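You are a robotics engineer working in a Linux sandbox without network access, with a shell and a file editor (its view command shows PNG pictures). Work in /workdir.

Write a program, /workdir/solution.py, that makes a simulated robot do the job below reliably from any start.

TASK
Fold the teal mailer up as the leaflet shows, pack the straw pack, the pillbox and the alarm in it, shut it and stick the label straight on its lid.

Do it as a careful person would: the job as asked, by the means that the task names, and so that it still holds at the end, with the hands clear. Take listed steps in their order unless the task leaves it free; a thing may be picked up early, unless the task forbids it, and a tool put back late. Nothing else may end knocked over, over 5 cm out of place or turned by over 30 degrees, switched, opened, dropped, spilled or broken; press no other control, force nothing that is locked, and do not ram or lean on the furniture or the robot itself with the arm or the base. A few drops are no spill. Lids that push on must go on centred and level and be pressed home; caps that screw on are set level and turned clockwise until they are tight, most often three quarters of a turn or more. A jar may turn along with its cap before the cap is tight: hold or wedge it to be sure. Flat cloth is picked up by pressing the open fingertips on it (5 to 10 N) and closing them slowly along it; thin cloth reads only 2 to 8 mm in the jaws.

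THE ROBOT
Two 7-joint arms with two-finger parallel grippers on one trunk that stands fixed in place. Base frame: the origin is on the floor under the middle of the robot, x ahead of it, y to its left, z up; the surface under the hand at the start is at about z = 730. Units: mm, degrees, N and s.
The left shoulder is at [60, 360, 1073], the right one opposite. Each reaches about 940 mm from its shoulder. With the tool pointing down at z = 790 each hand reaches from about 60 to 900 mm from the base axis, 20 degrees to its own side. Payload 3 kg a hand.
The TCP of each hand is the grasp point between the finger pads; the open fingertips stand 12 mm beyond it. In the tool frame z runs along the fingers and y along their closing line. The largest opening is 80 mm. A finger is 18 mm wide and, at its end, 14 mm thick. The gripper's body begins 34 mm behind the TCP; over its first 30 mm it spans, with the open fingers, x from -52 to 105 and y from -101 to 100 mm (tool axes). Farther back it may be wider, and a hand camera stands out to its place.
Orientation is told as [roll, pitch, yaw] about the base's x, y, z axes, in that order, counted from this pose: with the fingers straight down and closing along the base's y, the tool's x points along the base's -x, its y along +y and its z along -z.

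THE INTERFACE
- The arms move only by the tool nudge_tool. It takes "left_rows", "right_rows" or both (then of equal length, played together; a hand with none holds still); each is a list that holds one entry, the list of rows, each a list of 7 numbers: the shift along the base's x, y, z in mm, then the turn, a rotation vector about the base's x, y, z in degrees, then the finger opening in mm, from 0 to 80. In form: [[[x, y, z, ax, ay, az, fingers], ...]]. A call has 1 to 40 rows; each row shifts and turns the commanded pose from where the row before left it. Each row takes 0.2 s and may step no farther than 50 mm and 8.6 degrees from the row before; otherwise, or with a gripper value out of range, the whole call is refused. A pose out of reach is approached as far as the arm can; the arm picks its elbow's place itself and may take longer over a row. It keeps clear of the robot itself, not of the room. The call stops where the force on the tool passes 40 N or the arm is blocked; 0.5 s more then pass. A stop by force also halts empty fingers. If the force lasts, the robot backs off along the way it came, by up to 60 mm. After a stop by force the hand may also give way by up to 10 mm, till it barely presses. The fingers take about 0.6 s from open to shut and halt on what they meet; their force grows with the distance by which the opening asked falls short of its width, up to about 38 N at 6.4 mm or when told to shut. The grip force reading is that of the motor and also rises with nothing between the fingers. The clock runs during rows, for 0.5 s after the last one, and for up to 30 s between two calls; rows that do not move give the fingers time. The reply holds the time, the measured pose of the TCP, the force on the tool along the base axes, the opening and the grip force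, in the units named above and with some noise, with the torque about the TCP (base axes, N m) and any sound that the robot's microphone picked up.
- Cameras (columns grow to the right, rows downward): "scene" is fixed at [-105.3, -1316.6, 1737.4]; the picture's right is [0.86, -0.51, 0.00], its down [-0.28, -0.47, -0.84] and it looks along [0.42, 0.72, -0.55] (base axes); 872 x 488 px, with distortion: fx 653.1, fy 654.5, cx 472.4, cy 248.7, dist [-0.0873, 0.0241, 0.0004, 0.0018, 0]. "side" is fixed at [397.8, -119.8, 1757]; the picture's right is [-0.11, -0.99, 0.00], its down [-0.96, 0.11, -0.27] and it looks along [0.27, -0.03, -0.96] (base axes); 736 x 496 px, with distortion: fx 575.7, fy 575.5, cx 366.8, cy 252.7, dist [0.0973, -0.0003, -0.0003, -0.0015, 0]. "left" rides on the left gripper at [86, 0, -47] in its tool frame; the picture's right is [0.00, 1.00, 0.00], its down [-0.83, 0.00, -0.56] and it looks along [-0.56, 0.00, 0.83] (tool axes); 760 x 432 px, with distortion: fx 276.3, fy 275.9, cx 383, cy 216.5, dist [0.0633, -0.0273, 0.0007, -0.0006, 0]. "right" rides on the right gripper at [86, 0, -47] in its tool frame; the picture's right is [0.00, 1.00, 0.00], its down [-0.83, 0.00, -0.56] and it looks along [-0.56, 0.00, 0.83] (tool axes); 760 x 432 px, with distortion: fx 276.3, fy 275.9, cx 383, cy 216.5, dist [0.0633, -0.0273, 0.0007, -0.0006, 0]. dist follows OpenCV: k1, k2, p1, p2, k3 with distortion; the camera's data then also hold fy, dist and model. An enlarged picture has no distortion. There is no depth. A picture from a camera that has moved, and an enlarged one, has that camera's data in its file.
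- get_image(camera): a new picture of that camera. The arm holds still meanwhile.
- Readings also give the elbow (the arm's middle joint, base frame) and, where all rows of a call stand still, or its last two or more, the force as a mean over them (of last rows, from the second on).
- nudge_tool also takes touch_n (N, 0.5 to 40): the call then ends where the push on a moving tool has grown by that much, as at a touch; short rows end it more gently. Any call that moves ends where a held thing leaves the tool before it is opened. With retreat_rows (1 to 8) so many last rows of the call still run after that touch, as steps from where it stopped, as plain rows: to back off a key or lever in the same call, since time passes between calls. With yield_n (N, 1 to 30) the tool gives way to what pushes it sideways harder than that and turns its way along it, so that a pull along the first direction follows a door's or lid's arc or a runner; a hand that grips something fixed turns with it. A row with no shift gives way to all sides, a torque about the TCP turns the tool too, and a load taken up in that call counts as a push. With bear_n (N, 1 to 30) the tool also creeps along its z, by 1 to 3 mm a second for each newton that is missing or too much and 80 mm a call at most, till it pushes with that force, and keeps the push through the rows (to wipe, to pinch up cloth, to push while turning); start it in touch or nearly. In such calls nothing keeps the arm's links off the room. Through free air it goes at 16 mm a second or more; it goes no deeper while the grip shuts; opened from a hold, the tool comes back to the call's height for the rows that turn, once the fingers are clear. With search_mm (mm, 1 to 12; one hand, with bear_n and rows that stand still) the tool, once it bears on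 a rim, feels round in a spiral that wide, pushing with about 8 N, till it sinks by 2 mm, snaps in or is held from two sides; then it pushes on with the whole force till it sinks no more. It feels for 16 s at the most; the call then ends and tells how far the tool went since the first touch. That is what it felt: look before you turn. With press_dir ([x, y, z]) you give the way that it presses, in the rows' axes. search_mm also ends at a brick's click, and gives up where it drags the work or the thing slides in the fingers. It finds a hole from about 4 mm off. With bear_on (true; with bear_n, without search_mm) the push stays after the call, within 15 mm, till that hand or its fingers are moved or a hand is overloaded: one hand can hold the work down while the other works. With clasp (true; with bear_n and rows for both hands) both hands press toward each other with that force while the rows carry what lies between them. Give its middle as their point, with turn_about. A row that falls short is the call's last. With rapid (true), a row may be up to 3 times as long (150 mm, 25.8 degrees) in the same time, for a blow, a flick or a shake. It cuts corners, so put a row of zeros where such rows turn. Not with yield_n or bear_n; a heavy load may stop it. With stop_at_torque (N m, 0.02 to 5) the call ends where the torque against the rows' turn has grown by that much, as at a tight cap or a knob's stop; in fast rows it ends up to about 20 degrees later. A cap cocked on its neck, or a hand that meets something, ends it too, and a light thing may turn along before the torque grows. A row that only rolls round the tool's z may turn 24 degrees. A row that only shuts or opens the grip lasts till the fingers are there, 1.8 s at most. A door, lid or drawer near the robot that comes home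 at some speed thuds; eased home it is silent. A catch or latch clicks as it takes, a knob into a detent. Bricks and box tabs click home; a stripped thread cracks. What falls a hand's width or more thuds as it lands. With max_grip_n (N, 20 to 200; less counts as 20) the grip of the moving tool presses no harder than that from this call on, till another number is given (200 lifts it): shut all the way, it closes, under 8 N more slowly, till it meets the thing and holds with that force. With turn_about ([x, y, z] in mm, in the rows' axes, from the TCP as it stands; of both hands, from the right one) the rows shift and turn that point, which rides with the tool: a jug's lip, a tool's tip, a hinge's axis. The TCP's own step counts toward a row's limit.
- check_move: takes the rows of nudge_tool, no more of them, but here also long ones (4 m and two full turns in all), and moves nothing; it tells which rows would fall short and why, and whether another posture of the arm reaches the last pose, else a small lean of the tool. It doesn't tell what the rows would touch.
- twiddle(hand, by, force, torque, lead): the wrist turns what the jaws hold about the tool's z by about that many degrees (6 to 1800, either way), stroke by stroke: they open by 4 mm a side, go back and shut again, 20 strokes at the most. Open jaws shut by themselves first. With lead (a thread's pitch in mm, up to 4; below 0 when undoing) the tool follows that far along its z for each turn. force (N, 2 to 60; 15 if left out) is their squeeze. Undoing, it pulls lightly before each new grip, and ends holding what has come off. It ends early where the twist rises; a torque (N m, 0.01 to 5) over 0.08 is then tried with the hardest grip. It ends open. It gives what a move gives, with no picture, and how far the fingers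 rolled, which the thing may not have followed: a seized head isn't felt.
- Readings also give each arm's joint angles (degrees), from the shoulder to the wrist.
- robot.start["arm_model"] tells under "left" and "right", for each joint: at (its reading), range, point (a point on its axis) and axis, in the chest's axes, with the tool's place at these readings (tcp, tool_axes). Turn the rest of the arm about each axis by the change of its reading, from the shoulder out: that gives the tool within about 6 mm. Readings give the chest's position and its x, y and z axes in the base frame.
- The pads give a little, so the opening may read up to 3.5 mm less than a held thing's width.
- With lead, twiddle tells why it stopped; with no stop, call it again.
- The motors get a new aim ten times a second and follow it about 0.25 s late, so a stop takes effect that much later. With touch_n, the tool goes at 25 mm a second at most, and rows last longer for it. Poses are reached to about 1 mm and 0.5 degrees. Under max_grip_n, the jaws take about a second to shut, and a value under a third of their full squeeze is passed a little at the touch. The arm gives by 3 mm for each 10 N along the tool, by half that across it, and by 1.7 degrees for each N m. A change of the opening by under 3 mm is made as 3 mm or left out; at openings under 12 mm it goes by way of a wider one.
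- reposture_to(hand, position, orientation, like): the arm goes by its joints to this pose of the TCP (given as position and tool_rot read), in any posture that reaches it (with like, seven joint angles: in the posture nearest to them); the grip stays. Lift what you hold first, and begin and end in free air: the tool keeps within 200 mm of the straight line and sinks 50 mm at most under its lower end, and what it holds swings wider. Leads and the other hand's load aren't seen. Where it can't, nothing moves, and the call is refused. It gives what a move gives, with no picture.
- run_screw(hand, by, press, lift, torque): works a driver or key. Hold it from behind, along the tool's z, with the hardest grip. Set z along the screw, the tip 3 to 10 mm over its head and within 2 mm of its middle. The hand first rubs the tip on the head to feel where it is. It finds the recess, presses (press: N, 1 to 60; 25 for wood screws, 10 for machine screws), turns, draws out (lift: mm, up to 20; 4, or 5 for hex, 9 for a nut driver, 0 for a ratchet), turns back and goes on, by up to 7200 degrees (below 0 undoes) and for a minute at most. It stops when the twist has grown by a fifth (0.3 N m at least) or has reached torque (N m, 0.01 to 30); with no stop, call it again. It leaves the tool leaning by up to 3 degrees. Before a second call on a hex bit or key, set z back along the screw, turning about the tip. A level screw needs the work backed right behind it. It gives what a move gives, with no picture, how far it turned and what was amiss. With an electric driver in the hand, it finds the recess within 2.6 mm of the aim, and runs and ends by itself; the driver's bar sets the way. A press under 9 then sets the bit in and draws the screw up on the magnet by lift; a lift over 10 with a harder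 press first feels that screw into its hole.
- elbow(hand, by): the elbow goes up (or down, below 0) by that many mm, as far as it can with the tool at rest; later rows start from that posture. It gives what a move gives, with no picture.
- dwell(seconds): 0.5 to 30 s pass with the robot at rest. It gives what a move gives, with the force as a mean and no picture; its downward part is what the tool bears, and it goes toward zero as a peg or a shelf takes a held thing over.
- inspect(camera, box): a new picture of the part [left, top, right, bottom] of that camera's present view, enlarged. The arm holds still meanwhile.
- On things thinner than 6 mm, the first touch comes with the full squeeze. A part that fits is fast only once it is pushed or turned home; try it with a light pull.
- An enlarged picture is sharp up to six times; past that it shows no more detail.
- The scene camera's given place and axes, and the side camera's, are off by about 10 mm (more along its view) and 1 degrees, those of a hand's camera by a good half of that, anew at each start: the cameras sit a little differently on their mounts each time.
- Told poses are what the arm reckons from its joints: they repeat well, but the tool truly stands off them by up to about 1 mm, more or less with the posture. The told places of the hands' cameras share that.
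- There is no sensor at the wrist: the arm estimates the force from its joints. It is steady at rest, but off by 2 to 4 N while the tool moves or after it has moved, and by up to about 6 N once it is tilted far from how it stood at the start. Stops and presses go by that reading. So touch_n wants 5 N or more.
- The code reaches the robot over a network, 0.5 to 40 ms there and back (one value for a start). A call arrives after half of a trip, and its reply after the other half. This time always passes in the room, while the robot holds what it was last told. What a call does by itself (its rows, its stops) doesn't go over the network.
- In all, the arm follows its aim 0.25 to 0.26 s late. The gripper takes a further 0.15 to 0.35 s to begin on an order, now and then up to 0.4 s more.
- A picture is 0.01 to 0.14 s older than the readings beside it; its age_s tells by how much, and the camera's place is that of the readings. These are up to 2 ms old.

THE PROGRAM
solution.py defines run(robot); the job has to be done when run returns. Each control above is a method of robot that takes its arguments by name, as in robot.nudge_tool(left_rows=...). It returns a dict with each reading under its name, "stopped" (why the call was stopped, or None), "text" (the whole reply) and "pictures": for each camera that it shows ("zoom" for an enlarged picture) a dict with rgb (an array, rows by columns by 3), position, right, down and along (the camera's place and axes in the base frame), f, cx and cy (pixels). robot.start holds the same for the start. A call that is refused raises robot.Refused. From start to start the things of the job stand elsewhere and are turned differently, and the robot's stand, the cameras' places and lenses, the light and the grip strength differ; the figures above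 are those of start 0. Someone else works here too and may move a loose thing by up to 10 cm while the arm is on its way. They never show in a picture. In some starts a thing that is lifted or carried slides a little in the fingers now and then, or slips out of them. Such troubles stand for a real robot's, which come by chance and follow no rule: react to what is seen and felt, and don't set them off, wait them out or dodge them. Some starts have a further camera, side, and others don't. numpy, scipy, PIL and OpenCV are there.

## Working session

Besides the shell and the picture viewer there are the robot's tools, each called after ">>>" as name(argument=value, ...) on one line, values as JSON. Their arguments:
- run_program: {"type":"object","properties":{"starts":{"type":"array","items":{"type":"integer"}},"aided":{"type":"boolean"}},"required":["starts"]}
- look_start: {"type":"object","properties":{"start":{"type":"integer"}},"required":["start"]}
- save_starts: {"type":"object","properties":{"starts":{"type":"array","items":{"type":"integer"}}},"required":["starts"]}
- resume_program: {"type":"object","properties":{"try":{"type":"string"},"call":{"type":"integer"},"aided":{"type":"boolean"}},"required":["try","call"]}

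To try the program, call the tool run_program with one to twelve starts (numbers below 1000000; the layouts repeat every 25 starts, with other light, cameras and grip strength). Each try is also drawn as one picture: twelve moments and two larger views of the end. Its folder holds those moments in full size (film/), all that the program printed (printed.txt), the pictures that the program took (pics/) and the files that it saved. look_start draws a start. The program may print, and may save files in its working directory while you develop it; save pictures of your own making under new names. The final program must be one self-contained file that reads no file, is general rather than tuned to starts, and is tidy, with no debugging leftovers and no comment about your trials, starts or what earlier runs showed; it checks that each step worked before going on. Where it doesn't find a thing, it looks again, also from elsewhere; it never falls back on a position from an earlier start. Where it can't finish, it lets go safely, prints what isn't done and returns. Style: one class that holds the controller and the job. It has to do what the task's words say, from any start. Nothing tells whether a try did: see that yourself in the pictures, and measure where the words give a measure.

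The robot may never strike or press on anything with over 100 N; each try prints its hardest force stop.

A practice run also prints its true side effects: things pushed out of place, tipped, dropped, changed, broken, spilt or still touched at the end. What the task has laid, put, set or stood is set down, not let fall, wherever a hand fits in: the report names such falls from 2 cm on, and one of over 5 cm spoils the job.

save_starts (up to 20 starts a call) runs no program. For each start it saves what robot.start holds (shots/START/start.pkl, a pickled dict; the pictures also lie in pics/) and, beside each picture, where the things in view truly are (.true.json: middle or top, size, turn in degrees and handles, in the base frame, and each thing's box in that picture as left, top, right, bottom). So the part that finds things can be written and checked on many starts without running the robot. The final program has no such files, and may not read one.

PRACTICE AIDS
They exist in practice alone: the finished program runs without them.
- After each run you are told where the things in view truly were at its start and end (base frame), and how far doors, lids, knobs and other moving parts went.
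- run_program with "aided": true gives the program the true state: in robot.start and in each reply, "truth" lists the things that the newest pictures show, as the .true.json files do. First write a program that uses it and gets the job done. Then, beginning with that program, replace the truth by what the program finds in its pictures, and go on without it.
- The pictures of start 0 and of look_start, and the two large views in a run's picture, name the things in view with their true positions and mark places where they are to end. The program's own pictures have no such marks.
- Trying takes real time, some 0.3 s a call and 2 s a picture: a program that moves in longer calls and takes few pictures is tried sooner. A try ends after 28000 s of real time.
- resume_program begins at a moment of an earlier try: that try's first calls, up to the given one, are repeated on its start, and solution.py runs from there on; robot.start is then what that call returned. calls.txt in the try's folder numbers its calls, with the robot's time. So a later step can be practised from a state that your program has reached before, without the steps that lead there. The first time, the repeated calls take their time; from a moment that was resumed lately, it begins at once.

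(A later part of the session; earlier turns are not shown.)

>>> run_program(starts=[7,8,1,5], aided=true)

```text
start 7: the program ran to its end; ended at 203 s after 119 calls; force stops 3, the hardest at 40 N; side effects: kit box is still touched; kit box front is still touched; kit box right side is still touched; picture: runs/067_start7/film.png
truly, at the start (base frame, mm): teal mailer middle [451.0, -75.0, 731.0], turned -94.0 degrees; straw pack middle [593.0, 173.0, 738.0], turned -101.0 degrees; teal mailer inside top [455.0, -75.0, 733.0], turned -94.0 degrees; pillbox middle [715.0, 296.0, 738.0], turned 106.0 degrees; alarm middle [525.0, 284.0, 737.0], turned -1.0 degrees; label middle [631.0, -442.0, 805.0], turned -120.0 degrees; teal mailer right back ear middle [525.0, -193.0, 731.0], turned to 0.0 degrees (shut 90.0, open 0.0); teal mailer right lid wing middle [608.0, -192.0, 731.0], turned to 0.0 degrees (shut 90.0, open 0.0); teal mailer right outer wall middle [442.0, -200.0, 731.0], turned to -0.0 degrees (shut 90.0, open 0.0); teal mailer right wall top middle [440.0, -235.0, 731.0], turned to -0.0 degrees (shut 90.0, open 0.0); teal mailer right inner wall middle [438.0, -268.0, 731.0], turned to -0.0 degrees (shut 90.0, open 0.0); teal mailer back wall middle [534.0, -81.0, 731.0], turned to -0.0 degrees (shut 90.0, open 0.0); teal mailer lid middle [615.0, -87.0, 731.0], turned to -0.0 degrees (shut 90.0, open 0.0); teal mailer tuck flap middle [693.0, -92.0, 731.0], turned to -0.0 degrees (shut 90.0, open 0.0); teal mailer left inner wall middle [465.0, 118.0, 731.0], turned to -0.0 degrees (shut 90.0, open 0.0); teal mailer right front ear middle [362.0, -182.0, 731.0], turned to -0.0 degrees (shut 90.0, open 0.0)
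truly, at the end (base frame, mm): teal mailer middle [440.0, -60.0, 735.0], turned -102.0 degrees; straw pack middle [621.0, 412.0, 738.0], turned -90.0 degrees; teal mailer inside top [444.0, -60.0, 736.0], turned -102.0 degrees; pillbox middle [715.0, 296.0, 738.0], turned 106.0 degrees; alarm middle [441.0, 349.0, 737.0], turned -91.0 degrees; label middle [631.0, -442.0, 805.0], turned -120.0 degrees; teal mailer right outer wall middle [415.0, -182.0, 735.0], turned to 0.0 degrees (shut 90.0, open 0.0); teal mailer front wall middle [367.0, -44.0, 759.0], turned to 39.1 degrees (shut 90.0, open 0.0); teal mailer right back ear middle [497.0, -186.0, 732.0], turned to 0.5 degrees (shut 90.0, open 0.0); teal mailer right wall top middle [407.0, -216.0, 735.0], turned to 0.6 degrees (shut 90.0, open 0.0); teal mailer left front ear middle [391.0, 66.0, 758.0], turned to 0.4 degrees (shut 90.0, open 0.0); teal mailer right front ear middle [345.0, -155.0, 758.0], turned to 0.0 degrees (shut 90.0, open 0.0); teal mailer right inner wall middle [401.0, -249.0, 735.0], turned to -0.0 degrees (shut 90.0, open 0.0); teal mailer back wall middle [521.0, -76.0, 732.0], turned to 3.5 degrees (shut 90.0, open 0.0); teal mailer left outer wall middle [465.0, 63.0, 735.0], turned to 0.0 degrees (shut 90.0, open 0.0); teal mailer right lid wing middle [579.0, -196.0, 732.0], turned to 0.3 degrees (shut 90.0, open 0.0)
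truly, parts that move: teal mailer right back ear turns from 90 (shut) to 0 (open) degrees: 0 at the start, 0 to 0.5 on the way, 0.5 at the end; teal mailer right lid wing turns from 90 (shut) to 0 (open) degrees: 0 at the start, 0 to 0.3 on the way, 0.3 at the end; teal mailer right outer wall turns from 90 (shut) to 0 (open) degrees: -0 at the start, -0 to 0.3 on the way, 0 at the end; teal mailer right wall top turns from 90 (shut) to 0 (open) degrees: -0 at the start, -0 to 0.6 on the way, 0.6 at the end; teal mailer right inner wall turns from 90 (shut) to 0 (open) degrees: -0 at the start, -0 to -0 on the way, -0 at the end; teal mailer back wall turns from 90 (shut) to 0 (open) degrees: -0 at the start, -0 to 3.9 on the way, 3.5 at the end; teal mailer lid turns from 90 (shut) to 0 (open) degrees: -0 at the start, -0 to 0.2 on the way, 0.2 at the end; teal mailer tuck flap turns from 90 (shut) to 0 (open) degrees: -0 at the start, -0 to -0 on the way, -0 at the end
Interrupted: stopped in row 6 (right hand): the force on the tool passed its limit at 40 N (the readings are from after the stop); the commanded pose is now the measured one
Interrupted: stopped in row 22 (right hand): the force on the tool passed its limit at 40 N (the readings are from after the stop); the commanded pose is now the measured one
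Interrupted: stopped in row 20 (right hand): the force on the tool passed its limit at 40 N (the readings are from after the stop); the commanded pose is now the measured one
Gave up (left hand out of reach, approached as far as the arm can). Not done: raise the front wall; raise the back wall; fold in the right back ear; fold in the right front ear; fold in the left back ear; fold in the left front ear; roll the right side over; roll the left side over; fold the tuck flap; fold the right wing; fold the left wing; pack the straw pack; pack the pillbox; pack the alarm; raise the lid; shut the lid; stick the label on; smooth the label down.
The hands could not be taken clear: left hand out of reach, approached as far as the arm can

start 8: the program ran to its end; ended at 669 s after 300 calls; force stops 1, the hardest at 40 N; side effects: kit box on the floor; picture: runs/067_start8/film.png
truly, at the start (base frame, mm): teal mailer middle [585.0, -21.0, 731.0], turned -127.0 degrees; straw pack middle [843.0, 367.0, 738.0], turned 17.0 degrees; teal mailer inside top [588.0, -24.0, 733.0], turned -127.0 degrees; pillbox middle [678.0, 228.0, 738.0], turned -9.0 degrees; alarm middle [682.0, 307.0, 737.0], turned 148.0 degrees; label middle [738.0, -353.0, 805.0], turned -72.0 degrees; teal mailer left front ear middle [588.0, 118.0, 731.0], turned to -0.0 degrees (shut 90.0, open 0.0); teal mailer right wall top middle [489.0, -149.0, 731.0], turned to -0.0 degrees (shut 90.0, open 0.0); teal mailer right inner wall middle [468.0, -176.0, 731.0], turned to -0.0 degrees (shut 90.0, open 0.0); teal mailer right outer wall middle [510.0, -121.0, 731.0], turned to -0.0 degrees (shut 90.0, open 0.0); teal mailer right back ear middle [582.0, -160.0, 731.0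], turned to 0.0 degrees (shut 90.0, open 0.0); teal mailer left inner wall middle [702.0, 133.0, 731.0], turned to -0.0 degrees (shut 90.0, open 0.0); teal mailer left wall top middle [682.0, 106.0, 731.0], turned to -0.0 degrees (shut 90.0, open 0.0); teal mailer right front ear middle [452.0, -62.0, 731.0], turned to -0.0 degrees (shut 90.0, open 0.0); teal mailer left outer wall middle [661.0, 78.0, 731.0], turned to -0.0 degrees (shut 90.0, open 0.0); teal mailer front wall middle [519.0, 29.0, 731.0], turned to 0.0 degrees (shut 90.0, open 0.0)
truly, at the end (base frame, mm): teal mailer middle [206.0, -160.0, 53.0], turned -138.0 degrees; straw pack middle [843.0, 367.0, 738.0], turned 17.0 degrees; teal mailer inside top [207.0, -161.0, 49.0], turned -138.0 degrees; pillbox middle [599.0, 436.0, 738.0], turned 91.0 degrees; alarm middle [682.0, 307.0, 737.0], turned 148.0 degrees; label middle [738.0, -353.0, 805.0], turned -72.0 degrees; label feeder middle [779.0, -340.0, 767.0], turned -72.0 degrees
truly, parts that move: teal mailer left front ear turns from 90 (shut) to 0 (open) degrees: -0 at the start, -17.7 to 153.4 on the way, 90.6 at the end; teal mailer right wall top turns from 90 (shut) to 0 (open) degrees: -0 at the start, -37.3 to 71.3 on the way, -28.8 at the end; teal mailer right inner wall turns from 90 (shut) to 0 (open) degrees: -0 at the start, -0 to 147.9 on the way, 132.9 at the end; teal mailer right outer wall turns from 90 (shut) to 0 (open) degrees: -0 at the start, -0.1 to 90.5 on the way, 51.5 at the end; teal mailer right back ear turns from 90 (shut) to 0 (open) degrees: 0 at the start, -12.3 to 151.2 on the way, 89.2 at the end; teal mailer left inner wall turns from 90 (shut) to 0 (open) degrees: -0 at the start, -0 to 0.5 on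 the way, 0.5 at the end; teal mailer left wall top turns from 90 (shut) to 0 (open) degrees: -0 at the start, -0 to 1 on the way, 0.7 at the end; teal mailer right front ear turns from 90 (shut) to 0 (open) degrees: -0 at the start, -17.7 to 155.7 on the way, 81 at the end
Interrupted: stopped in row 1 (left hand): the force on the tool passed its limit at 40 N (the readings are from after the stop); the commanded pose is now the measured one
Interrupted: the item slipped out of the fingers
  return _methods._mean(a, axis=axis, dtype=dtype,
  ret = ret.dtype.type(ret / rcount)
Gave up (the mailer does not look as it should). Not done: roll the right side over; roll the left side over; fold the tuck flap; fold the right wing; fold the left wing; pack the straw pack; pack the pillbox; pack the alarm; raise the lid; shut the lid; stick the label on; smooth the label down.

start 1: the program ran to its end; ended at 201 s after 78 calls; force stops 0; side effects: none; picture: runs/067_start1/film.png
truly, at the start (base frame, mm): teal mailer middle [587.0, 11.0, 731.0], turned -77.0 degrees; straw pack middle [718.0, 434.0, 738.0], turned -97.0 degrees; teal mailer inside top [591.0, 12.0, 733.0], turned -77.0 degrees; pillbox middle [807.0, 318.0, 738.0], turned 124.0 degrees; alarm middle [572.0, 371.0, 737.0], turned -153.0 degrees; label middle [725.0, -372.0, 805.0], turned -102.0 degrees; teal mailer left inner wall middle [544.0, 200.0, 731.0], turned to -0.0 degrees (shut 90.0, open 0.0); teal mailer left wall top middle [552.0, 167.0, 731.0], turned to -0.0 degrees (shut 90.0, open 0.0); teal mailer left outer wall middle [559.0, 133.0, 731.0], turned to -0.0 degrees (shut 90.0, open 0.0); teal mailer left front ear middle [483.0, 103.0, 731.0], turned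 to -0.0 degrees (shut 90.0, open 0.0); teal mailer front wall middle [506.0, -7.0, 731.0], turned to 0.0 degrees (shut 90.0, open 0.0); teal mailer right front ear middle [532.0, -116.0, 731.0], turned to -0.0 degrees (shut 90.0, open 0.0); teal mailer left back ear middle [642.0, 139.0, 731.0], turned to 0.0 degrees (shut 90.0, open 0.0); teal mailer right outer wall middle [614.0, -111.0, 731.0], turned to -0.0 degrees (shut 90.0, open 0.0); teal mailer left lid wing middle [724.0, 150.0, 731.0], turned to 0.0 degrees (shut 90.0, open 0.0); teal mailer right wall top middle [622.0, -145.0, 731.0], turned to -0.0 degrees (shut 90.0, open 0.0)
truly, at the end (base frame, mm): teal mailer middle [459.0, 1.0, 731.0], turned -93.0 degrees; straw pack middle [718.0, 434.0, 738.0], turned -97.0 degrees; teal mailer inside top [463.0, 1.0, 733.0], turned -93.0 degrees; pillbox middle [807.0, 318.0, 738.0], turned 124.0 degrees; alarm middle [572.0, 371.0, 737.0], turned -153.0 degrees; label middle [725.0, -372.0, 805.0], turned -102.0 degrees; teal mailer tuck flap middle [552.0, -3.0, 917.0], turned to -0.0 degrees (shut 90.0, open 0.0); teal mailer lid middle [532.0, -2.0, 842.0], turned to -5.6 degrees (shut 90.0, open 0.0); teal mailer left lid wing middle [537.0, 103.0, 842.0], turned to 0.0 degrees (shut 90.0, open 0.0); teal mailer front wall middle [404.0, 4.0, 763.0], turned to 83.3 degrees (shut 90.0, open 0.0); teal mailer left front ear middle [405.0, 116.0, 761.0], turned to -9.0 degrees (shut 90.0, open 0.0); teal mailer right lid wing middle [527.0, -107.0, 842.0], turned to 1.3 degrees (shut 90.0, open 0.0); teal mailer back wall middle [515.0, -1.0, 763.0], turned to 81.1 degrees (shut 90.0, open 0.0); teal mailer right front ear middle [395.0, -108.0, 761.0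], turned to -9.0 degrees (shut 90.0, open 0.0); teal mailer left back ear middle [524.0, 111.0, 761.0], turned to -9.8 degrees (shut 90.0, open 0.0); teal mailer left outer wall middle [465.0, 126.0, 732.0], turned to 0.4 degrees (shut 90.0, open 0.0)
truly, parts that move: teal mailer left inner wall turns from 90 (shut) to 0 (open) degrees: -0 at the start, -0 to -0 on the way, -0 at the end; teal mailer left wall top turns from 90 (shut) to 0 (open) degrees: -0 at the start, -0 to -0 on the way, -0 at the end; teal mailer left outer wall turns from 90 (shut) to 0 (open) degrees: -0 at the start, -0 to 1.1 on the way, 0.4 at the end; teal mailer left front ear turns from 90 (shut) to 0 (open) degrees: -0 at the start, -22 to 0.1 on the way, -9 at the end; teal mailer front wall turns from 90 (shut) to 0 (open) degrees: 0 at the start, -0.3 to 144.4 on the way, 83.3 at the end; teal mailer right front ear turns from 90 (shut) to 0 (open) degrees: -0 at the start, -22 to -0 on the way, -9 at the end; teal mailer left back ear turns from 90 (shut) to 0 (open) degrees: 0 at the start, -22.8 to 0.1 on the way, -9.8 at the end; teal mailer right outer wall turns from 90 (shut) to 0 (open) degrees: -0 at the start, -0 to 5 on the way, 0 at the end
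Gave up (right hand out of reach, approached as far as the arm can). Not done: raise the back wall; fold in the right back ear; fold in the right front ear; fold in the left back ear; fold in the left front ear; roll the right side over; roll the left side over; fold the tuck flap; fold the right wing; fold the left wing; pack the straw pack; pack the pillbox; pack the alarm; raise the lid; shut the lid; stick the label on; smooth the label down.
The hands could not be taken clear: right hand out of reach, approached as far as the arm can

start 5: the program ran to its end; ended at 1192 s after 601 calls; force stops 0; side effects: none; picture: runs/067_start5/film.png
truly, at the start (base frame, mm): teal mailer middle [583.0, 80.0, 731.0], turned -106.0 degrees; straw pack middle [879.0, 338.0, 738.0], turned -15.0 degrees; teal mailer inside top [587.0, 79.0, 733.0], turned -106.0 degrees; pillbox middle [749.0, 490.0, 738.0], turned -140.0 degrees; alarm middle [636.0, 408.0, 737.0], turned 0.0 degrees; label middle [660.0, -339.0, 805.0], turned -106.0 degrees; teal mailer right back ear middle [631.0, -50.0, 731.0], turned to 0.0 degrees (shut 90.0, open 0.0); teal mailer right lid wing middle [713.0, -65.0, 731.0], turned to 0.0 degrees (shut 90.0, open 0.0); teal mailer right outer wall middle [549.0, -41.0, 731.0], turned to -0.0 degrees (shut 90.0, open 0.0); teal mailer back wall middle [663.0, 58.0, 731.0], turned to -0.0 degrees (shut 90.0, open 0.0); teal mailer right wall top middle [540.0, -74.0, 731.0], turned to -0.0 degrees (shut 90.0, open 0.0); teal mailer right inner wall middle [531.0, -107.0, 731.0], turned to -0.0 degrees (shut 90.0, open 0.0); teal mailer lid middle [741.0, 36.0, 731.0], turned to -0.0 degrees (shut 90.0, open 0.0);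 teal mailer right front ear middle [474.0, -7.0, 731.0], turned to -0.0 degrees (shut 90.0, open 0.0); teal mailer tuck flap middle [816.0, 15.0, 731.0], turned to -0.0 degrees (shut 90.0, open 0.0); teal mailer front wall middle [503.0, 102.0, 731.0], turned to 0.0 degrees (shut 90.0, open 0.0)
truly, at the end (base frame, mm): teal mailer middle [481.0, -14.0, 731.0], turned -89.0 degrees; straw pack middle [486.0, -9.0, 741.0], turned 92.0 degrees; teal mailer inside top [485.0, -14.0, 733.0], turned -89.0 degrees; pillbox middle [490.0, -35.0, 757.0], turned -94.0 degrees; alarm middle [482.0, -17.0, 772.0], turned 97.0 degrees; label middle [489.0, -37.0, 794.0], turned -94.0 degrees; teal mailer left wall top middle [479.0, 76.0, 795.0], turned to 90.2 degrees (shut 90.0, open 0.0); teal mailer right wall top middle [483.0, -105.0, 794.0], turned to 94.0 degrees (shut 90.0, open 0.0); teal mailer left lid wing middle [481.0, 66.0, 769.0], turned to 93.1 degrees (shut 90.0, open 0.0); teal mailer left outer wall middle [479.0, 79.0, 763.0], turned to 89.6 degrees (shut 90.0, open 0.0); teal mailer right lid wing middle [485.0, -97.0, 769.0], turned to 89.1 degrees (shut 90.0, open 0.0); teal mailer left inner wall middle [480.0, 72.0, 764.0], turned to 89.1 degrees (shut 90.0, open 0.0); teal mailer right outer wall middle [483.0, -108.0, 763.0], turned to 89.6 degrees (shut 90.0, open 0.0); teal mailer left front ear middle [450.0, 75.0, 762.0], turned to 89.4 degrees (shut 90.0, open 0.0); teal mailer left back ear middle [508.0, 76.0, 761.0], turned to 89.5 degrees (shut 90.0, open 0.0); teal mailer right inner wall middle [483.0, -101.0, 763.0], turned to 85.3 degrees (shut 90.0, open 0.0)
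truly, parts that move: teal mailer right back ear turns from 90 (shut) to 0 (open) degrees: 0 at the start, -10.9 to 152.2 on the way, 89.5 at the end; teal mailer right lid wing turns from 90 (shut) to 0 (open) degrees: 0 at the start, -1.4 to 159.7 on the way, 89.1 at the end; teal mailer right outer wall turns from 90 (shut) to 0 (open) degrees: -0 at the start, -0.1 to 90.5 on the way, 89.6 at the end; teal mailer back wall turns from 90 (shut) to 0 (open) degrees: -0 at the start, -0 to 146.8 on the way, 91.1 at the end; teal mailer right wall top turns from 90 (shut) to 0 (open) degrees: -0 at the start, -0 to 95 on the way, 94 at the end; teal mailer right inner wall turns from 90 (shut) to 0 (open) degrees: -0 at the start, -0 to 110.5 on the way, 85.3 at the end; teal mailer lid turns from 90 (shut) to 0 (open) degrees: -0 at the start, -100.8 to 91.5 on the way, 91.5 at the end; teal mailer right front ear turns from 90 (shut) to 0 (open) degrees: -0 at the start, -11 to 157.8 on the way, 89.5 at the end
Interrupted: the pillbox could not be made out
Interrupted: the alarm could not be made out
Gave up (the label does not lie straight on the lid). Not done: smooth the label down.
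```

```bash
cd /workdir; cat runs/067_start5/log.txt | cut -c1-230
```

```text
STEP 0 find the things call 0 t 0.0
      find straw pack 8 [878.8 341.  165.2] err [-0.2  3.   0.2]
      find pillbox 8 [746.2 490.5  40.8] err [-2.8  0.5  0.8]
      find alarm 8 [634. 407.  -2.] err [-2. -1. -2.]
      find label 8 [ 660.  -337.5 -107.2] err [ 0.   1.5 -1.2]
STEP 1 make room call 13 t 14.7
   plan edge 380.0 636.0 leaflet [858.  16. -92.] blank [ 581.2   80.6 -105.4] wall [450.   0. -90.] tray [540  60 -90] lid [480   0 -90]
   look c16 t39 [ 581.    80.4 -105.4] err [-0.1  2.  -0.2] share 1.00  cpu 1
      find straw pack 1 [878.5 336.5 165.5] err [-0.5 -1.5  0.5]
      find straw pack 1 [878.5 336.  166. ] err [-0.5 -2.   1. ]
      feel c23 l[-325  219    7] e[ 0  0 -1] F[ 0 -2 -2] g54/0 [-0.1  2.  -0.2]   
      feel c25 l[-326  218   20] e[ 0 -1  0] F[ 1 -2 -2] g35/30 [-0.1  2.  -0.2]   
   park straw pack [878.5 336.  166. ] -> [520. 536. 270.]
      feel c27 l[-425 -179   14] e[-2  0 -1] F[0 0 0] g35/30 [ 0.1  1.7 -0.1]   
      feel c28 l[-424 -180    7] e[-1  0 -1] F[ 1 -1  1] g35/30 [ 0.1  1.7 -0.1]   
   look c33 t72 [ 581.2   80.4 -105.3] err [-0.1  1.8 -0.2] share 1.00  cpu 0
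STEP 2 raise the front wall call 33 t 71.7
   push [ 581.2   80.4 -105.3] -> [450.   0. -90.]
      felt {'left': np.float64(0.1), 'right': np.float64(0.3)} [2.6, 6.5]
      z [2.4 2.1] [ 0.   1.6 -0.2]
      z [2.5 1. ] [-0.1  1.7 -0.2]
      z [1.6 1.2] [-0.2  8.   1.8]
      z [1.1 1.4] [-0.1  8.2  1.9]
      pushed c46 l[-153   74    3] e[0 0 0] F[-1  0  0] g0/23 r[153 -74   3] e[0 0 0] F[1 0 1] g0/15 [0.1 8.2 1.9]   
   look c51 t104 [456.5   0.3 -88. ] err [ 0.3  1.5 -0.2] share 0.95  cpu 1
      bear c57 r F[ 7 -6 24] [ 0.2  1.8 -0.2]   
      approach c59 l[-58 -89  21] e[ 0 -1  0] F[ 0 -2  1] g80/0 r F[ 4 -6 25] [ 0.3  1.8 -0.1]   
      touch c60 l[-58 -74   6] e[ 0 -1 -1] F[-1 -1 -1] g80/0 r F[ 5 -5 24] [ 0.3  1.8 -0.1]   
      lift c61 l[-58 -40  53] e[ 0 -3  0] F[ 0 -5  0] g30/2 r F[ 3  2 24] [-0.5  7.  -1.8] fw 80  
      bend c62 l[-57   4  32] e[ 1 -2  4] F[ 1 -5 10] g30/1 r F[ 3  2 23] [-0.6  7.  -1.8] rfe -8 fw 139 lfe -8  
      leave c64 l[-58 -52 101] e[ 0 -1 -1] F[-1 -1 -2] g30/0 r F[ 2  3 22] [-0.7  7.1 -1.7] fw 83  
   look c69 t153 [461.6   1.7 -89.3] err [ 0.7  1.4 -0.2] share 0.92 *fw 83/83 cpu 1
STEP 3 raise the back wall call 69 t 152.7
      pinch c73 r F[1 1 0] [ 0.2  1.1 -0.1]   
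      approach c75 l[-129  213  134] e[0 0 1] F[-2 -2  0] g80/0 r F[1 0 4] [0.2 1.9 0.2]   
      enter c77 l[-82 170 116] e[ 0 -1  0] F[-1 -2  0] g80/0 r F[0 0 0] [15.8  0.4  0.8] fw 76  
      pinch c78 l[-83 171 116] e[ 0 -1  0] F[-1 -1  0] g3/30 r F[1 1 0] [17.8  0.8  0.4]   
      bend c80 l[-106   39   80] e[-2  4  7] F[-1  6 16] g3/30 r F[ 2 -3  3] [ 0.1 -0.2  1.3] lbe -8 bw 142 l -96  
      right c82 l[-105   73  117] e[-1  0  0] F[ 2 -3  1] g3/30 r F[-1  2  1] [0.5 1.8 0.7] lbe -11 l 23 bw 69  
      ease c84 l[-105   74  119] e[-1  0  0] F[ 1 -1  3] g3/30 r F[-2  1  3] [0.2 1.1 0.6] lbe -11 bw 84 l -11  
      leave c87 r F[1 0 2] [0.7 0.9 0.3] bw 83 l -6 lbe -11  
      feel c89 r F[ 0 -1  3] [0.7 0.9 0.3] l -6 lbe -11  
   look c95 t231 [460.9   1.7 -89. ] err [ 0.7  2.1 -0. ] share 0.85 fw 83/83 *bw 83/83 *l -6/-6 rbe 0/-11 lbe 0/-11 cpu 1
STEP 4 fold in the right back ear call 95 t 231.1
      pinch c101 r[ 39 -53  37] e[-1  1  0] F[0 1 0] g3/30 [ 0.6  0.6 -0. ] rbe -11  
   look c108 t254 [538.8  59.7 -89.4] err [ 0.7  1.2 -0.6] share 0.84 fw 83/83 bw 80/81 l -4/-5 rbe 0/-11 lbe 0/-11 cpu 0
      posture left [  6   1   5 130  16  47 -90] -> [-36   1  48 131  15  47 -89] miss 16
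      bear c118 l F[-1 -7 21] [ 0.8  1.6 -0.4] lbe -11  
      approach c120 l F[ 0 -7 20] r[127  31  30] e[ 0 -1  0] F[2 2 1] g72/0 [ 0.2  1.7 -0.3] rbe -7 lbe -11  
      bend c121 l F[-2 -5 20] r[36 33 35] e[ 0  0 -1] F[ 1 -1  1] g34/0 [ 0.2 -0.6 -1.2] rbe 152 bw 69 lbe -11  
      ease c123 l F[ 0 -5 20] r[90 31 42] e[ 0  0 -1] F[1 0 0] g34/0 [ 0.2  0.2 -1.1] rbe 90 lbe -11  
      square c124 l F[-2 -5 20] r[89 22 36] e[-1  0 -1] F[-1 -1  1] g34/0 [ 0.2  0.7 -0.9] rbe 89 lbe -11  
      leave c125 l F[-1 -5 20] r[91 21 96] e[ 1 -1 -1] F[1 0 0] g34/0 [ 0.2  0.7 -0.9] lbe -11 rbe 89  
   look c131 t311 [537.3  61.4 -90. ] err [ 1.4  1.7 -0. ] share 0.80 fw 83/83 bw 82/83 l -3/-4 *rbe 95/89 lbe 0/-11 cpu 1
STEP 5 fold in the right front ear call 131 t 311.0
      bear c138 l F[-2 -7 20] [ 2.2  2.2 -0.2] lbe -11  
      approach c140 l F[-1 -7 20] r[101 -83  26] e[ 1  0 -1] F[0 1 1] g0/23 [ 2.1  2.2 -0.2] lbe -11 rbe 89  
      bend c141 l F[-1 -6 19] r[ 73 -30  29] e[1 1 0] F[2 1 0] g0/23 [2.  4.2 0.3] rfe 158 lbe -11 rbe 89 fw 76  
      leave c143 l F[-1 -5 20] r[118 -25 101] e[1 0 0] F[1 0 0] g0/24 [ 1.9  3.7 -0. ] lbe -11 rfe 94 rbe 89  
   look c149 t359 [539.   60.4 -89.7] err [ 1.4  1.9 -0.3] share 0.85 fw 75/75 bw 82/83 l -2/-4 *rfe 97/94 rbe 95/89 lbe 0/-11 cpu 1
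STEP 6 fold in the left back ear call 149 t 358.8
      bear c157 r F[ 3 -3 20] [ 1.3  1.5 -0.2] rbe 89  
      approach c159 l[-127   31   30] e[ 0 -1  0] F[ 0 -2 -1] g72/0 r F[ 3 -2 20] [ 0.9  2.  -0.3] lbe -8 rbe 89  
      bend c160 l[-37  33  35] e[ 0 -1 -1] F[-1 -2 -1] g34/0 r F[ 2 -1 20] [0.9 1.5 0. ] lbe 147 bw 69 rbe 89  
      ease c162 l[-90  31  43] e[0 0 0] F[ 1 -2 -1] g34/0 r F[ 2 -1 20] [ 0.9  2.5 -0. ] lbe 87 rbe 89  
      square c163 l[-90  22  37] e[0 0 0] F[ 0 -2  0] g34/0 r F[ 1  1 19] [ 0.4  2.5 -0. ] lbe 87 rbe 89  
      leave c164 l[-90  22  96] e[ 0  0 -1] F[ 0 -1  0] g34/0 r F[ 1 -1 21] [ 0.4  2.5 -0. ] rbe 89 lbe 87  
   look c170 t411 [539.4  61.  -89.4] err [ 1.1  1.6 -0.6] share 0.83 fw 75/75 bw 82/83 l -3/-4 rfe 97/94 rbe 96/89 *lbe 90/87 cpu 0
STEP 7 fold in the left front ear call 170 t 411.0
      bear c178 r F[ 3 -3 19] [ 1.   2.  -0.8] rbe 89  
      approach c180 l[-100  -84   27] e[ 1 -1  0] F[ 0 -2  0] g0/24 r F[ 3 -3 19] [ 1.1  1.8 -0.6] rbe 89  
      bend c181 l[-73 -30  29] e[0 1 1] F[ 0 -1 -1] g0/23 r F[ 2 -1 19] [ 1.1  2.8 -0.6] lfe 153 rbe 89  
      leave c183 l[-117  -24  102] e[0 0 1] F[ 1 -2  0] g0/24 r F[ 1  1 20] [ 1.1  2.6 -0.6] rbe 89 lfe 90  
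   look c189 t461 [540.3  61.1 -89.7] err [ 1.1  1.7 -0.3] share 0.89 fw 76/75 bw 82/83 l -3/-4 rfe 98/94 rbe 96/89 *lfe 89/90 lbe 89/87 cpu 1
STEP 8 roll the right side over call 189 t 461.1
      pinch c196 l F[ 0 -3 -1] [0.6 1.1 0.5] fw 84 rfe 94  
      approach c198 l F[ 0 -2 -2] r[248 -15  27] e[0 0 0] F[1 1 2] g0/23 [0.1 1.  0.5] fw 84 rfe 94  
      wedge c200 l F[ 1 -1 -1] r[222 -14  10] e[1 1 0] F[0 1 1] g0/23 [-0.9  0.7  0.2] fw 84 low 5 rfe 93  
      lift c202 l F[0 0 4] r[156 -21  93] e[0 0 1] F[1 0 1] g0/24 [0.3 1.6 0.4] riw 7 fw 91 rwt 8 row 58 rfe 93 rbe 89  
      over c203 l F[ 0 -1  5] r[ 91 -19  55] e[1 1 2] F[3 0 4] g80/0 [-0.4  1.6  0.3] rwt 64 rfe 93 row 90 riw 27 fw 91 rbe 91  
      feel c204 l F[-1 -1  5] r[ 91 -19  55] e[1 1 2] F[3 0 3] g80/0 [-0.4  1.6  0.3] rwt 64 rfe 93 row 90 riw 27 fw 91 rbe 91  
      down c208 r[ 83 -22  29] e[1 0 0] F[0 1 2] g44/1 [10.1  1.2  1.9] rfe 93 riw 61 row 90 rwt 77 rbe 90 fw 83  
      feel c209 r[ 90 -21  26] e[1 1 1] F[0 0 2] g9/5 [0.7 3.3 0.5] rfe 90 riw 110 row 90 rwt 70 rbe 90 fw 83  
      SOUND call 210 heard: click
      bear c210 r[ 89 -21  20] e[0 0 0] F[ 7 -3 28] g10/6 [-0.3  4.1  0.2] rfe 90 row 90 riw 92 rwt 88 rbe 89 fw 88  
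      bear c212 r[ 88 -19  20] e[0 0 0] F[ 6 -8 30] g20/0 [-0.6  4.2  0.7] rfe 90 riw 88 row 90 rwt 92 rbe 90 fw 88 bw 88  
      leave c214 r[191 -41 118] e[  1  -1 -12] F[0 1 1] g36/0 [-0.3  4.3  0.5] rwt 91 rfe 89 row 90 riw 88 rbe 89 fw 88  
   look c218 t524 [543.3  63.4 -88.6] err [ 1.4  1.6 -0.4] share 0.84 fw 89/88 bw 87/88 l -1/-3 rfe 98/89 rbe 96/89 *row 89/90 *rwt 90/91 *riw 90/88 lfe 89/90 lbe 89/87 cpu 1
STEP 9 roll the left side over call 218 t 524.4
      pinch c226 r F[1 0 1] [ 0.9 -0.8  0.1]   
      approach c228 l[-249  -15   26] e[-1  0  0] F[ 1 -2  1] g0/24 r F[0 0 1] [ 1.1 -0.9  0.1]   
      wedge c230 l[-222  -15   10] e[0 0 0] F[ 0 -2  0] g0/23 r F[0 0 1] [ 2.9 -0.9  0.2]   
      lift c232 l[-156  -21   93] e[0 1 1] F[-1 -1  1] g0/24 r F[2 1 4] [ 1.4  0.5 -0.1] liw 7 lwt 8 low 57  
      over c233 l[-91 -19  55] e[-1  1  1] F[-1 -2  1] g80/0 r F[0 2 4] [0.9 0.1 0.1] lwt 79 low 90 liw 10  
      feel c234 l[-91 -20  55] e[0 1 1] F[-1 -2  1] g80/0 r F[2 1 6] [0.9 0.1 0.1] lwt 79 low 90 liw 10  
      down c238 l[-83 -21  30] e[-1  1  1] F[-2 -2  1] g44/1 [-7.9 -0.7 -1.2] liw 38 low 89 lwt 98  
      feel c239 l[-89 -21  27] e[0 1 2] F[0 0 3] g17/21 [-3.1  2.2  0.1] liw 87 low 90 lwt 80  
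      bear c240 l[-89 -20  26] e[0 0 0] F[-4 -5 29] g17/20 [-3.1  2.2  0.1] liw 91 low 90 lwt 77  
      bear c242 l[-88 -20  21] e[0 0 0] F[-2 -5 30] g22/0 [0.9 3.1 0.1] liw 108 low 90 lwt 71  
      feel c243 l[-88 -21  22] e[ 1  1 -3] F[-1 -1 19] g10/16 [1.8 2.  0.6] low 90 liw 109 lwt 70  
      bear c244 l[-88 -21  22] e[0 0 0] F[-1 -1 29] g10/15 [1.9 2.2 0.2] low 90 liw 109 lwt 70  
      SOUND call 246 heard: click
      bear c246 l[-86 -20  19] e[0 0 0] F[-5 -7 31] g22/0 [1.9 2.2 0.2] liw 87 low 90 lwt 92  
      leave c248 l[-191  -42  119] e[ -1  -1 -11] F[ 1 -1 -1] g36/0 [ 1.4  1.6 -0.4] lwt 92 low 90 liw 87  
   look c252 t599 [544.   63.6 -88.4] err [ 1.6  0.9 -0.6] share 0.92 fw 91/90 bw 88/89 l -1/-3 lfe 84/90 lbe 89/89 *low 90/90 *lwt 90/92 *liw 90/87 cpu 1
STEP 10 fold the tuck flap call 252 t 599.0
      pinch c259 r[ 40 -53  37] e[0 1 0] F[0 1 0] g3/30 [1.2 0.  0.1]   
   look c266 t622 [476.6  -0.6 -89.2] err [ 0.9  1.4 -0.2] share 0.94 fw 91/90 bw 89/90 l -0/-2 cpu 0
      bear c273 r F[ 3  0 16] [ 0.   2.  -0.1]   
      approach c275 l[-20  52 200] e[0 0 1] F[ 0 -1  0] g70/0 r F[ 5  0 19] [-0.7  1.8  0.2]   
      pinch c276 l[-20  53 201] e[0 0 1] F[-1 -2  0] g3/30 r F[ 4  0 18] [-0.7  1.8  0.2]   
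      bend c277 l[-20 141  82] e[0 2 3] F[3 1 2] g3/30 r F[ 4  1 18] [-0.8  1.9  0.1] tf 117 l -100  
      ease c279 l[-20 133 147] e[0 0 1] F[ 0 -2  0] g3/30 r F[ 3  0 18] [-0.8  1.9  0.1] tf 73 l -63  
      leave c282 l[-20 121 211] e[0 0 1] F[-1 -2 -1] g30/0 r F[ 3  1 18] [-1.  2. -0.] tf 70 l -62  
   look c287 t669 [476.7   0.3 -89. ] err [ 0.3  1.2 -0.4] share 0.94 fw 91/91 bw 91/90 *l -62/-62 *tf 71/70 cpu 1
STEP 11 fold the right wing call 287 t 669.4
      pinch c291 l F[ 1 -2  0] [0.4 0.8 0. ]   
      approach c293 l F[ 0 -1  0] r[95 93 88] e[0 0 0] F[1 1 1] g80/0 [ 0.6  0.7 -0.1]   
      bend c294 l F[-3 -2  0] r[ 31  75 111] e[ 0  0 -1] F[1 1 2] g40/0 [-1.6  1.6  1.5] rlw 160 l -69  
      leave c296 l F[-1 -1  0] r[125  35 173] e[-1 -1 -1] F[1 2 1] g40/0 [-0.6  0.7  0.3] rlw 94  
      feel c299 l F[-2 -2  0] [-0.2  0.7  0.5]   
   look c305 t714 [476.    1.2 -88.3] err [ 0.7  1.5 -0.2] share 0.91 fw 91/90 bw 91/90 *l -63/-62 tf 70/70 *rlw 96/94 cpu 1
STEP 12 fold the left wing call 305 t 713.5
      pinch c309 r F[1 2 1] [ 0.  -1.5  0.5]   
      approach c311 l[-96  92  88] e[-1  0  0] F[-1 -3 -2] g80/0 r F[0 0 1] [-0.4 -1.3  0.3]   
      bend c312 l[-32  75 112] e[-1  0  1] F[-2 -2 -1] g40/0 r F[3 0 2] [ 1.7 -0.4 -0.9] llw 157 l -69  
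      leave c314 l[-126   36  174] e[0 0 0] F[ 1 -1 -2] g40/0 r F[1 0 2] [ 0.  -1.5  0.5] llw 94  
      feel c317 r F[0 0 1] [ 0.  -1.5  0.5]   
   look c323 t756 [473.6   1.5 -87.5] err [ 0.5  0.9 -0.3] share 0.92 fw 90/90 bw 90/90 *l -61/-62 tf 70/69 rlw 95/94 *llw 97/94 cpu 1
STEP 13 pack the straw pack call 323 t 756.1
      find straw pack 1 [519.  536.2  90. ] err [-2.  -1.8  0. ]
      find straw pack 1 [519. 534.  90.] err [-2. -4.  0.]
      feel c330 l[-530   69    9] e[0 0 1] F[-1  0  1] g54/0 [ 0.3  1.  -0.4]   
      feel c332 l[-530   68   21] e[0 0 1] F[-1 -2  0] g34/30 [ 0.3  1.  -0.4]   
      held straw pack [ 3.8  4.  -1.5] (array([ 3.6,  0.7, 13.7]), array([ 0. ,  0. , 12.3]), 92.0, 10)
      approach c336 l[ 5  4 53] e[1 1 1] F[-1 -2 -1] g34/31 [ 0.4  0.9 -0.3]   
      feel c337 l[ 5  4 28] e[1 1 1] F[ 0  0 -1] g34/30 [ 0.5  0.9 -0.3]   
      leave c339 l[  4 -39 171] e[1 1 1] F[ 0 -2 -1] g42/0 [ 0.4 -0.7 -0.4]   
   look c343 t789 [471.9   1.6 -87.7] err [ 0.6  1.1 -0.4] share 0.93 fw 90/90 bw 89/90 l -60/-61 tf 70/69 rlw 95/94 llw 96/94 cpu 1
   packed straw pack True (array([ 1.9,  7. , 11. ]), np.float64(-0.2595528884599503), 0)
STEP 14 pack the pillbox call 343 t 788.8
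      find pillbox 1 [748. 490.  41.] err [-1.  0.  1.]
      find pillbox 1 [749. 490.  39.] err [ 0.  0. -1.]
      feel c350 l[-478  297    8] e[-1  1  0] F[ 0 -2 -1] g50/0 [ 0.4  0.6 -0.2]   
      feel c352 l[-478  297   20] e[-1  1  0] F[-1 -2 -1] g31/29 [ 0.4  0.6 -0.2]   
      held pillbox [-3.  -0.8 12.5] (array([-1.8,  0.7, 12.7]), array([ 0. ,  0. , 12.3]), -87.0, 10)
      approach c356 l[-3  3 55] e[0 0 0] F[ 0 -1 -1] g31/30 [ 0.7  1.2 -0.2]   
      feel c357 l[-4  3 30] e[-1  0  0] F[ 0 -1 -2] g31/30 [ 0.6  1.1 -0.3]   
      leave c359 l[ -3 -40 170] e[0 0 0] F[ 0 -1 -2] g37/0 [ 0.6  0.6 -0. ]   
   look c363 t823 [471.5   1.6 -87.7] err [ 0.6  1.5 -0.4] share 0.90 fw 90/90 bw 90/90 l -60/-61 tf 71/69 rlw 95/94 llw 96/94 cpu 1
   packed pillbox False (array([-1.2,  4.6, 27. ]), np.float64(1.7177717562393582), 0)
      find pillbox 1 None err None
      find pillbox 4 None err None
      find pillbox 4 [439.8  20.   91. ] err [-36.2  17.   -3. ]
      find pillbox 1 [445.8 -57.   96.5] err [-30.2 -60.    2.5]
      find pillbox 1 None err None
      find pillbox 4 None err None
      find pillbox 4 [444.  -29.   95.2] err [-33.  -31.    1.2]
      find pillbox 1 [480.  -99.   51.2] err [   3.  -101.   -42.8]
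      find pillbox 1 [ 456. -135.   23.] err [-31. -98. -69.]
      find pillbox 1 [510.  -29.2  93. ] err [ 24.  -11.2   5. ]
      find pillbox 1 None err None
      find pillbox 4 [540. -11.  45.] err [ 40. -25. -64.]
      find pillbox 1 [488.  -83.5  22. ] err [-12.  -97.5 -87. ]
   INTERRUPTED the pillbox could not be made out ['in_place:1825', 'pack:1711', 'pick_up:1662', 'reach_for:1658']
      at c429 l[ 16  67 128] e[0 0 0] F[-1 -1 -1] g50/0 [-28.8  16.2  20.6] rwt 95 riw 84  
   look c433 t912 [486.4  32.1 -67. ] err [ 1.3  0.1 -0. ] share 0.88 fw 89/90 bw 91/90 l -63/-62 tf 69/69 rwt 90/95 riw 90/84 rlw 97/94 llw 95/93 cpu 1
   packed pillbox True (array([22. ,  5.4, 27. ]), np.float64(-4.0121580047707965), 0)
STEP 15 pack the alarm call 433 t 912.3
      pinch c438 r[ 40 -54  37] e[ 0 -1  0] F[0 1 2] g3/30 [ 1.  -1.5  0.2] riw 84 rwt 95  
   look c445 t931 [476.3  -1.1 -89.6] err [ 0.4  1.2 -0.1] share 0.89 fw 90/90 bw 89/90 l -58/-60 tf 70/69 rwt 90/95 riw 90/84 rlw 95/94 llw 94/93 cpu 0
      find alarm 1 [624.  414.    0.2] err [-12.    6.    0.2]
      find alarm 1 [620. 414.  34.] err [-16.   6.  34.]
      find alarm 1 [644.  416.  -10.5] err [  8.    8.  -10.5]
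      find alarm 1 [648.5 412.   38.8] err [12.5  4.  38.8]
      find alarm 1 [644.2 419.8 -12.2] err [  8.2  11.8 -12.2]
      find alarm 1 [646.5 408.   -0.5] err [10.5  0.  -0.5]
      find alarm 1 [651. 413.  16.] err [15.  5. 16.]
      find alarm 1 None err None
      find alarm 4 [631.2 408.    4. ] err [-4.8  0.   4. ]
   INTERRUPTED the alarm could not be made out ['in_place:1825', 'pack:1711', 'pick_up:1662', 'reach_for:1658']
      at c473 [ 0.4  1.2 -0.1] rwt 95 riw 84  
   look c476 t972 [476.5  -0.4 -89.6] err [ 1.1  1.  -0.1] share 0.94 fw 90/90 bw 89/90 l -58/-60 tf 70/69 rwt 90/95 riw 90/84 rlw 95/94 llw 94/93 cpu 0
   packed alarm False (array([-407.2,  162.6,    7. ]), np.float64(89.5655758718724), 0)
      find alarm 1 [644.  412.   -7.8] err [ 8.   4.  -7.8]
      find alarm 1 [644. 409.   3.] err [8. 1. 3.]
      find alarm 1 [645. 410.   1.] err [9. 2. 1.]
      feel c485 l[-408  172    7] e[ 1  1 -1] F[-1 -3  0] g58/0 [ 1.5  1.1 -0.3] rwt 95 riw 84  
      feel c487 l[-408  172   19] e[ 1  1 -1] F[ 0 -2 -2] g39/30 [ 1.5  1.1 -0.3] rwt 95 riw 84  
      held alarm [-16.1   4.6   0. ] (array([-10.4,   0.4,  13.2]), array([ 0. ,  0. , 12.8]), 90.0, 6)
      approach c491 l[-15   4  70] e[ 1  1 -1] F[ 1 -1 -1] g39/30 [ 1.4  0.9 -0.3] rwt 95  
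      feel c492 l[-16   4  45] e[ 1  1 -1] F[0 0 0] g39/30 [ 1.4  0.9 -0.3] riw 84 rwt 95  
      leave c494 l[-16 -40 169] e[ 0  0 -1] F[-1 -1 -2] g45/0 [ 1.4  0.9 -0.3] rwt 95  
   look c498 t1002 [476.2  -0.6 -89.5] err [ 0.9  1.3 -0.2] share 0.92 fw 90/90 bw 89/90 l -58/-60 tf 70/69 rwt 90/95 riw 90/84 rlw 95/94 llw 94/93 cpu 1
   packed alarm True (array([-5.6,  3.9, 42. ]), np.float64(-0.4739148340859174), 0)
STEP 16 raise the lid call 498 t 1002.0
      bear c505 r F[ 1  0 19] [ 1.3  1.4 -0.3] riw 85 rwt 94  
      approach c507 l[-25 153  74] e[ 0 -1  1] F[-2 -1  0] g0/23 r F[ 1  0 19] [ 0.9  1.2 -0.1] riw 85 rwt 94  
      bend c508 l[-26   0 118] e[-1  0  2] F[-2  1  0] g0/23 r F[ 3  0 19] [ 1.4  1.8 -0.5] l 48 riw 85 rwt 94  
      leave c510 r F[ 3  1 18] [ 0.9  1.2 -0. ] riw 85 rwt 94 l 8  
   look c515 t1038 [476.2  -1.4 -89.3] err [ 0.6  1.8 -0.7] share 0.88 fw 90/90 bw 89/91 *l 11/8 tf 67/69 rwt 90/94 riw 90/85 rlw 97/94 llw 95/93 cpu 0
STEP 17 shut the lid call 515 t 1037.9
      bear c522 r F[ 2 -2 20] [ 0.5  1.3 -0.5] riw 85 rwt 94  
      approach c524 l[ 15  46 167] e[0 0 0] F[-1 -1  0] g46/0 r F[ 2 -3 20] [ 0.4  1.3 -0.3] riw 85 rwt 94  
      STOP call 526 stopped in row 5 (left hand): the held thing left the tool; the commanded pose is now the measured one
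      feel c526 l[ 13 -28  89] e[0 0 0] F[1 0 0] g46/0 r F[ 2 -1 20] [ 0.3  1.6 -0.2] tf 106 l 64 riw 85 rwt 94  
      bear c527 l[ 14 -27  81] e[0 0 0] F[ 0 -3 11] g46/0 r F[ 2  0 20] [ 0.5  1.9 -0.3] tf 104 l 70 riw 86 rwt 94 rlw 88  
      bear c538 l[-30 -39  64] e[0 0 0] F[-4 -1 14] g0/24 [12.1  5.   0.1] tf 88 l 91  
   look c544 t1098 [479.1 -12.1 -88.6] err [ 1.4  1.4 -0.5] share 0.90 fw 90/90 bw 89/90 *l 119/91 tf 67/88 rwt 90/94 riw 90/85 rlw 97/89 llw 95/93 cpu 1
STEP 18 stick the label on call 544 t 1097.8
      find label 1 [ 661.5 -336.  -105.5] err [1.5 3.  0.5]
      held label [ 4.5 -0.8 -6. ] (array([ 2.7,  3.2, 48.8]), array([ 0. , -1.3, 34.6]), -88.0, 43)
      lay c555 l[-90  91 191] e[0 1 1] F[-1 -1  0] g0/23 r[ 17 -22  84] e[-1 -1  0] F[ 3 -1 -1] g0/30 [ 1.2  1.4 -0.4] l 91 tf 88 rwt 94 rlw 89 riw 85  
      bear c558 l[22 26 71] e[0 0 0] F[-4 -5 10] g0/23 r[ 17 -22  84] e[ 0 -1  0] F[ 3  0 -1] g0/30 [ 1.2  1.5 -0.1] l 92 tf 88 rwt 94 rlw 89 riw 85  
      release c559 l[23 26 71] e[ 0  0 -1] F[-3 -2  8] g0/23 r[ 17 -18  89] e[-1 -1  0] F[ 2 -2  0] g13/0 [ 1.2  1.5 -0.1] l 92 tf 88 rwt 94 rlw 89 riw 85  
      leave c560 l[23 26 71] e[ 0  0 -1] F[-4 -3 11] g0/23 r[ 18 -61 100] e[ 0 -1  0] F[1 0 0] g13/0 [ 1.2  1.5 -0.1] l 92 rwt 94 tf 88 rlw 89 riw 85  
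      away c561 l[23 26 71] e[ 0  0 -1] F[-2 -3 11] g0/23 r[ 19 -71 196] e[ 1 -1  1] F[ 2 -1  0] g13/0 [1.5 1.4 0.1] l 92 rwt 94 rlw 89 riw 85 tf 88  
   look c566 t1146 [478.9 -12.2 -88.6] err [ 1.3  2.1 -0.2] share 0.81 fw 90/90 bw 89/91 *l 113/92 tf 67/88 rwt 90/94 riw 90/85 rlw 97/89 llw 95/93 cpu 1
   label [ 8.2  0.  -3. ] (array([24. ,  9.5, 65. ]), np.float64(-5.386910171923375), 2, [793.0, 797.0])
STEP 19 smooth the label down call 566 t 1145.7
      bear c571 l[22 29 66] e[0 0 0] F[-2 -1  9] g0/23 [ 1.7  1.7 -0.1] l 92 rwt 94 rlw 89 riw 85 tf 88  
      bear c577 l[21  9 65] e[0 0 0] F[-2 -3  9] g0/24 [ 1.7  1.7 -0.1] l 92 rwt 94 rlw 89 tf 88 riw 85  
      bear c583 l[ 21 -12  64] e[0 0 0] F[-2 -3  8] g0/23 [ 1.7  2.5 -0.4] l 92 tf 88 rlw 89 riw 85  
      bear c589 l[ 21 -30  63] e[0 0 0] F[-2 -3  9] g0/24 [ 1.7  2.5 -0.4] l 92 tf 88 rlw 89 riw 85  
      bear c595 l[-30 -40  64] e[0 0 0] F[-4 -5 14] g0/23 [ 1.9  2.6 -0.4] tf 88 l 92  
   look c601 t1192 [479.7 -13.1 -88.6] err [ 1.4  1.3 -0.2] share 0.83 fw 90/89 bw 89/91 *l 124/92 tf 66/88 riw 90/85 rlw 97/89 llw 94/93 cpu 1
   label [ 7.8  0.  -7.5] (array([24.1,  8.7, 64. ]), np.float64(-5.447805487764839), 3, [792.0, 796.0])
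FAILED smooth the label down RuntimeError('the label does not lie straight on the lid')
END call 601 t 1191.8 real 1414
```

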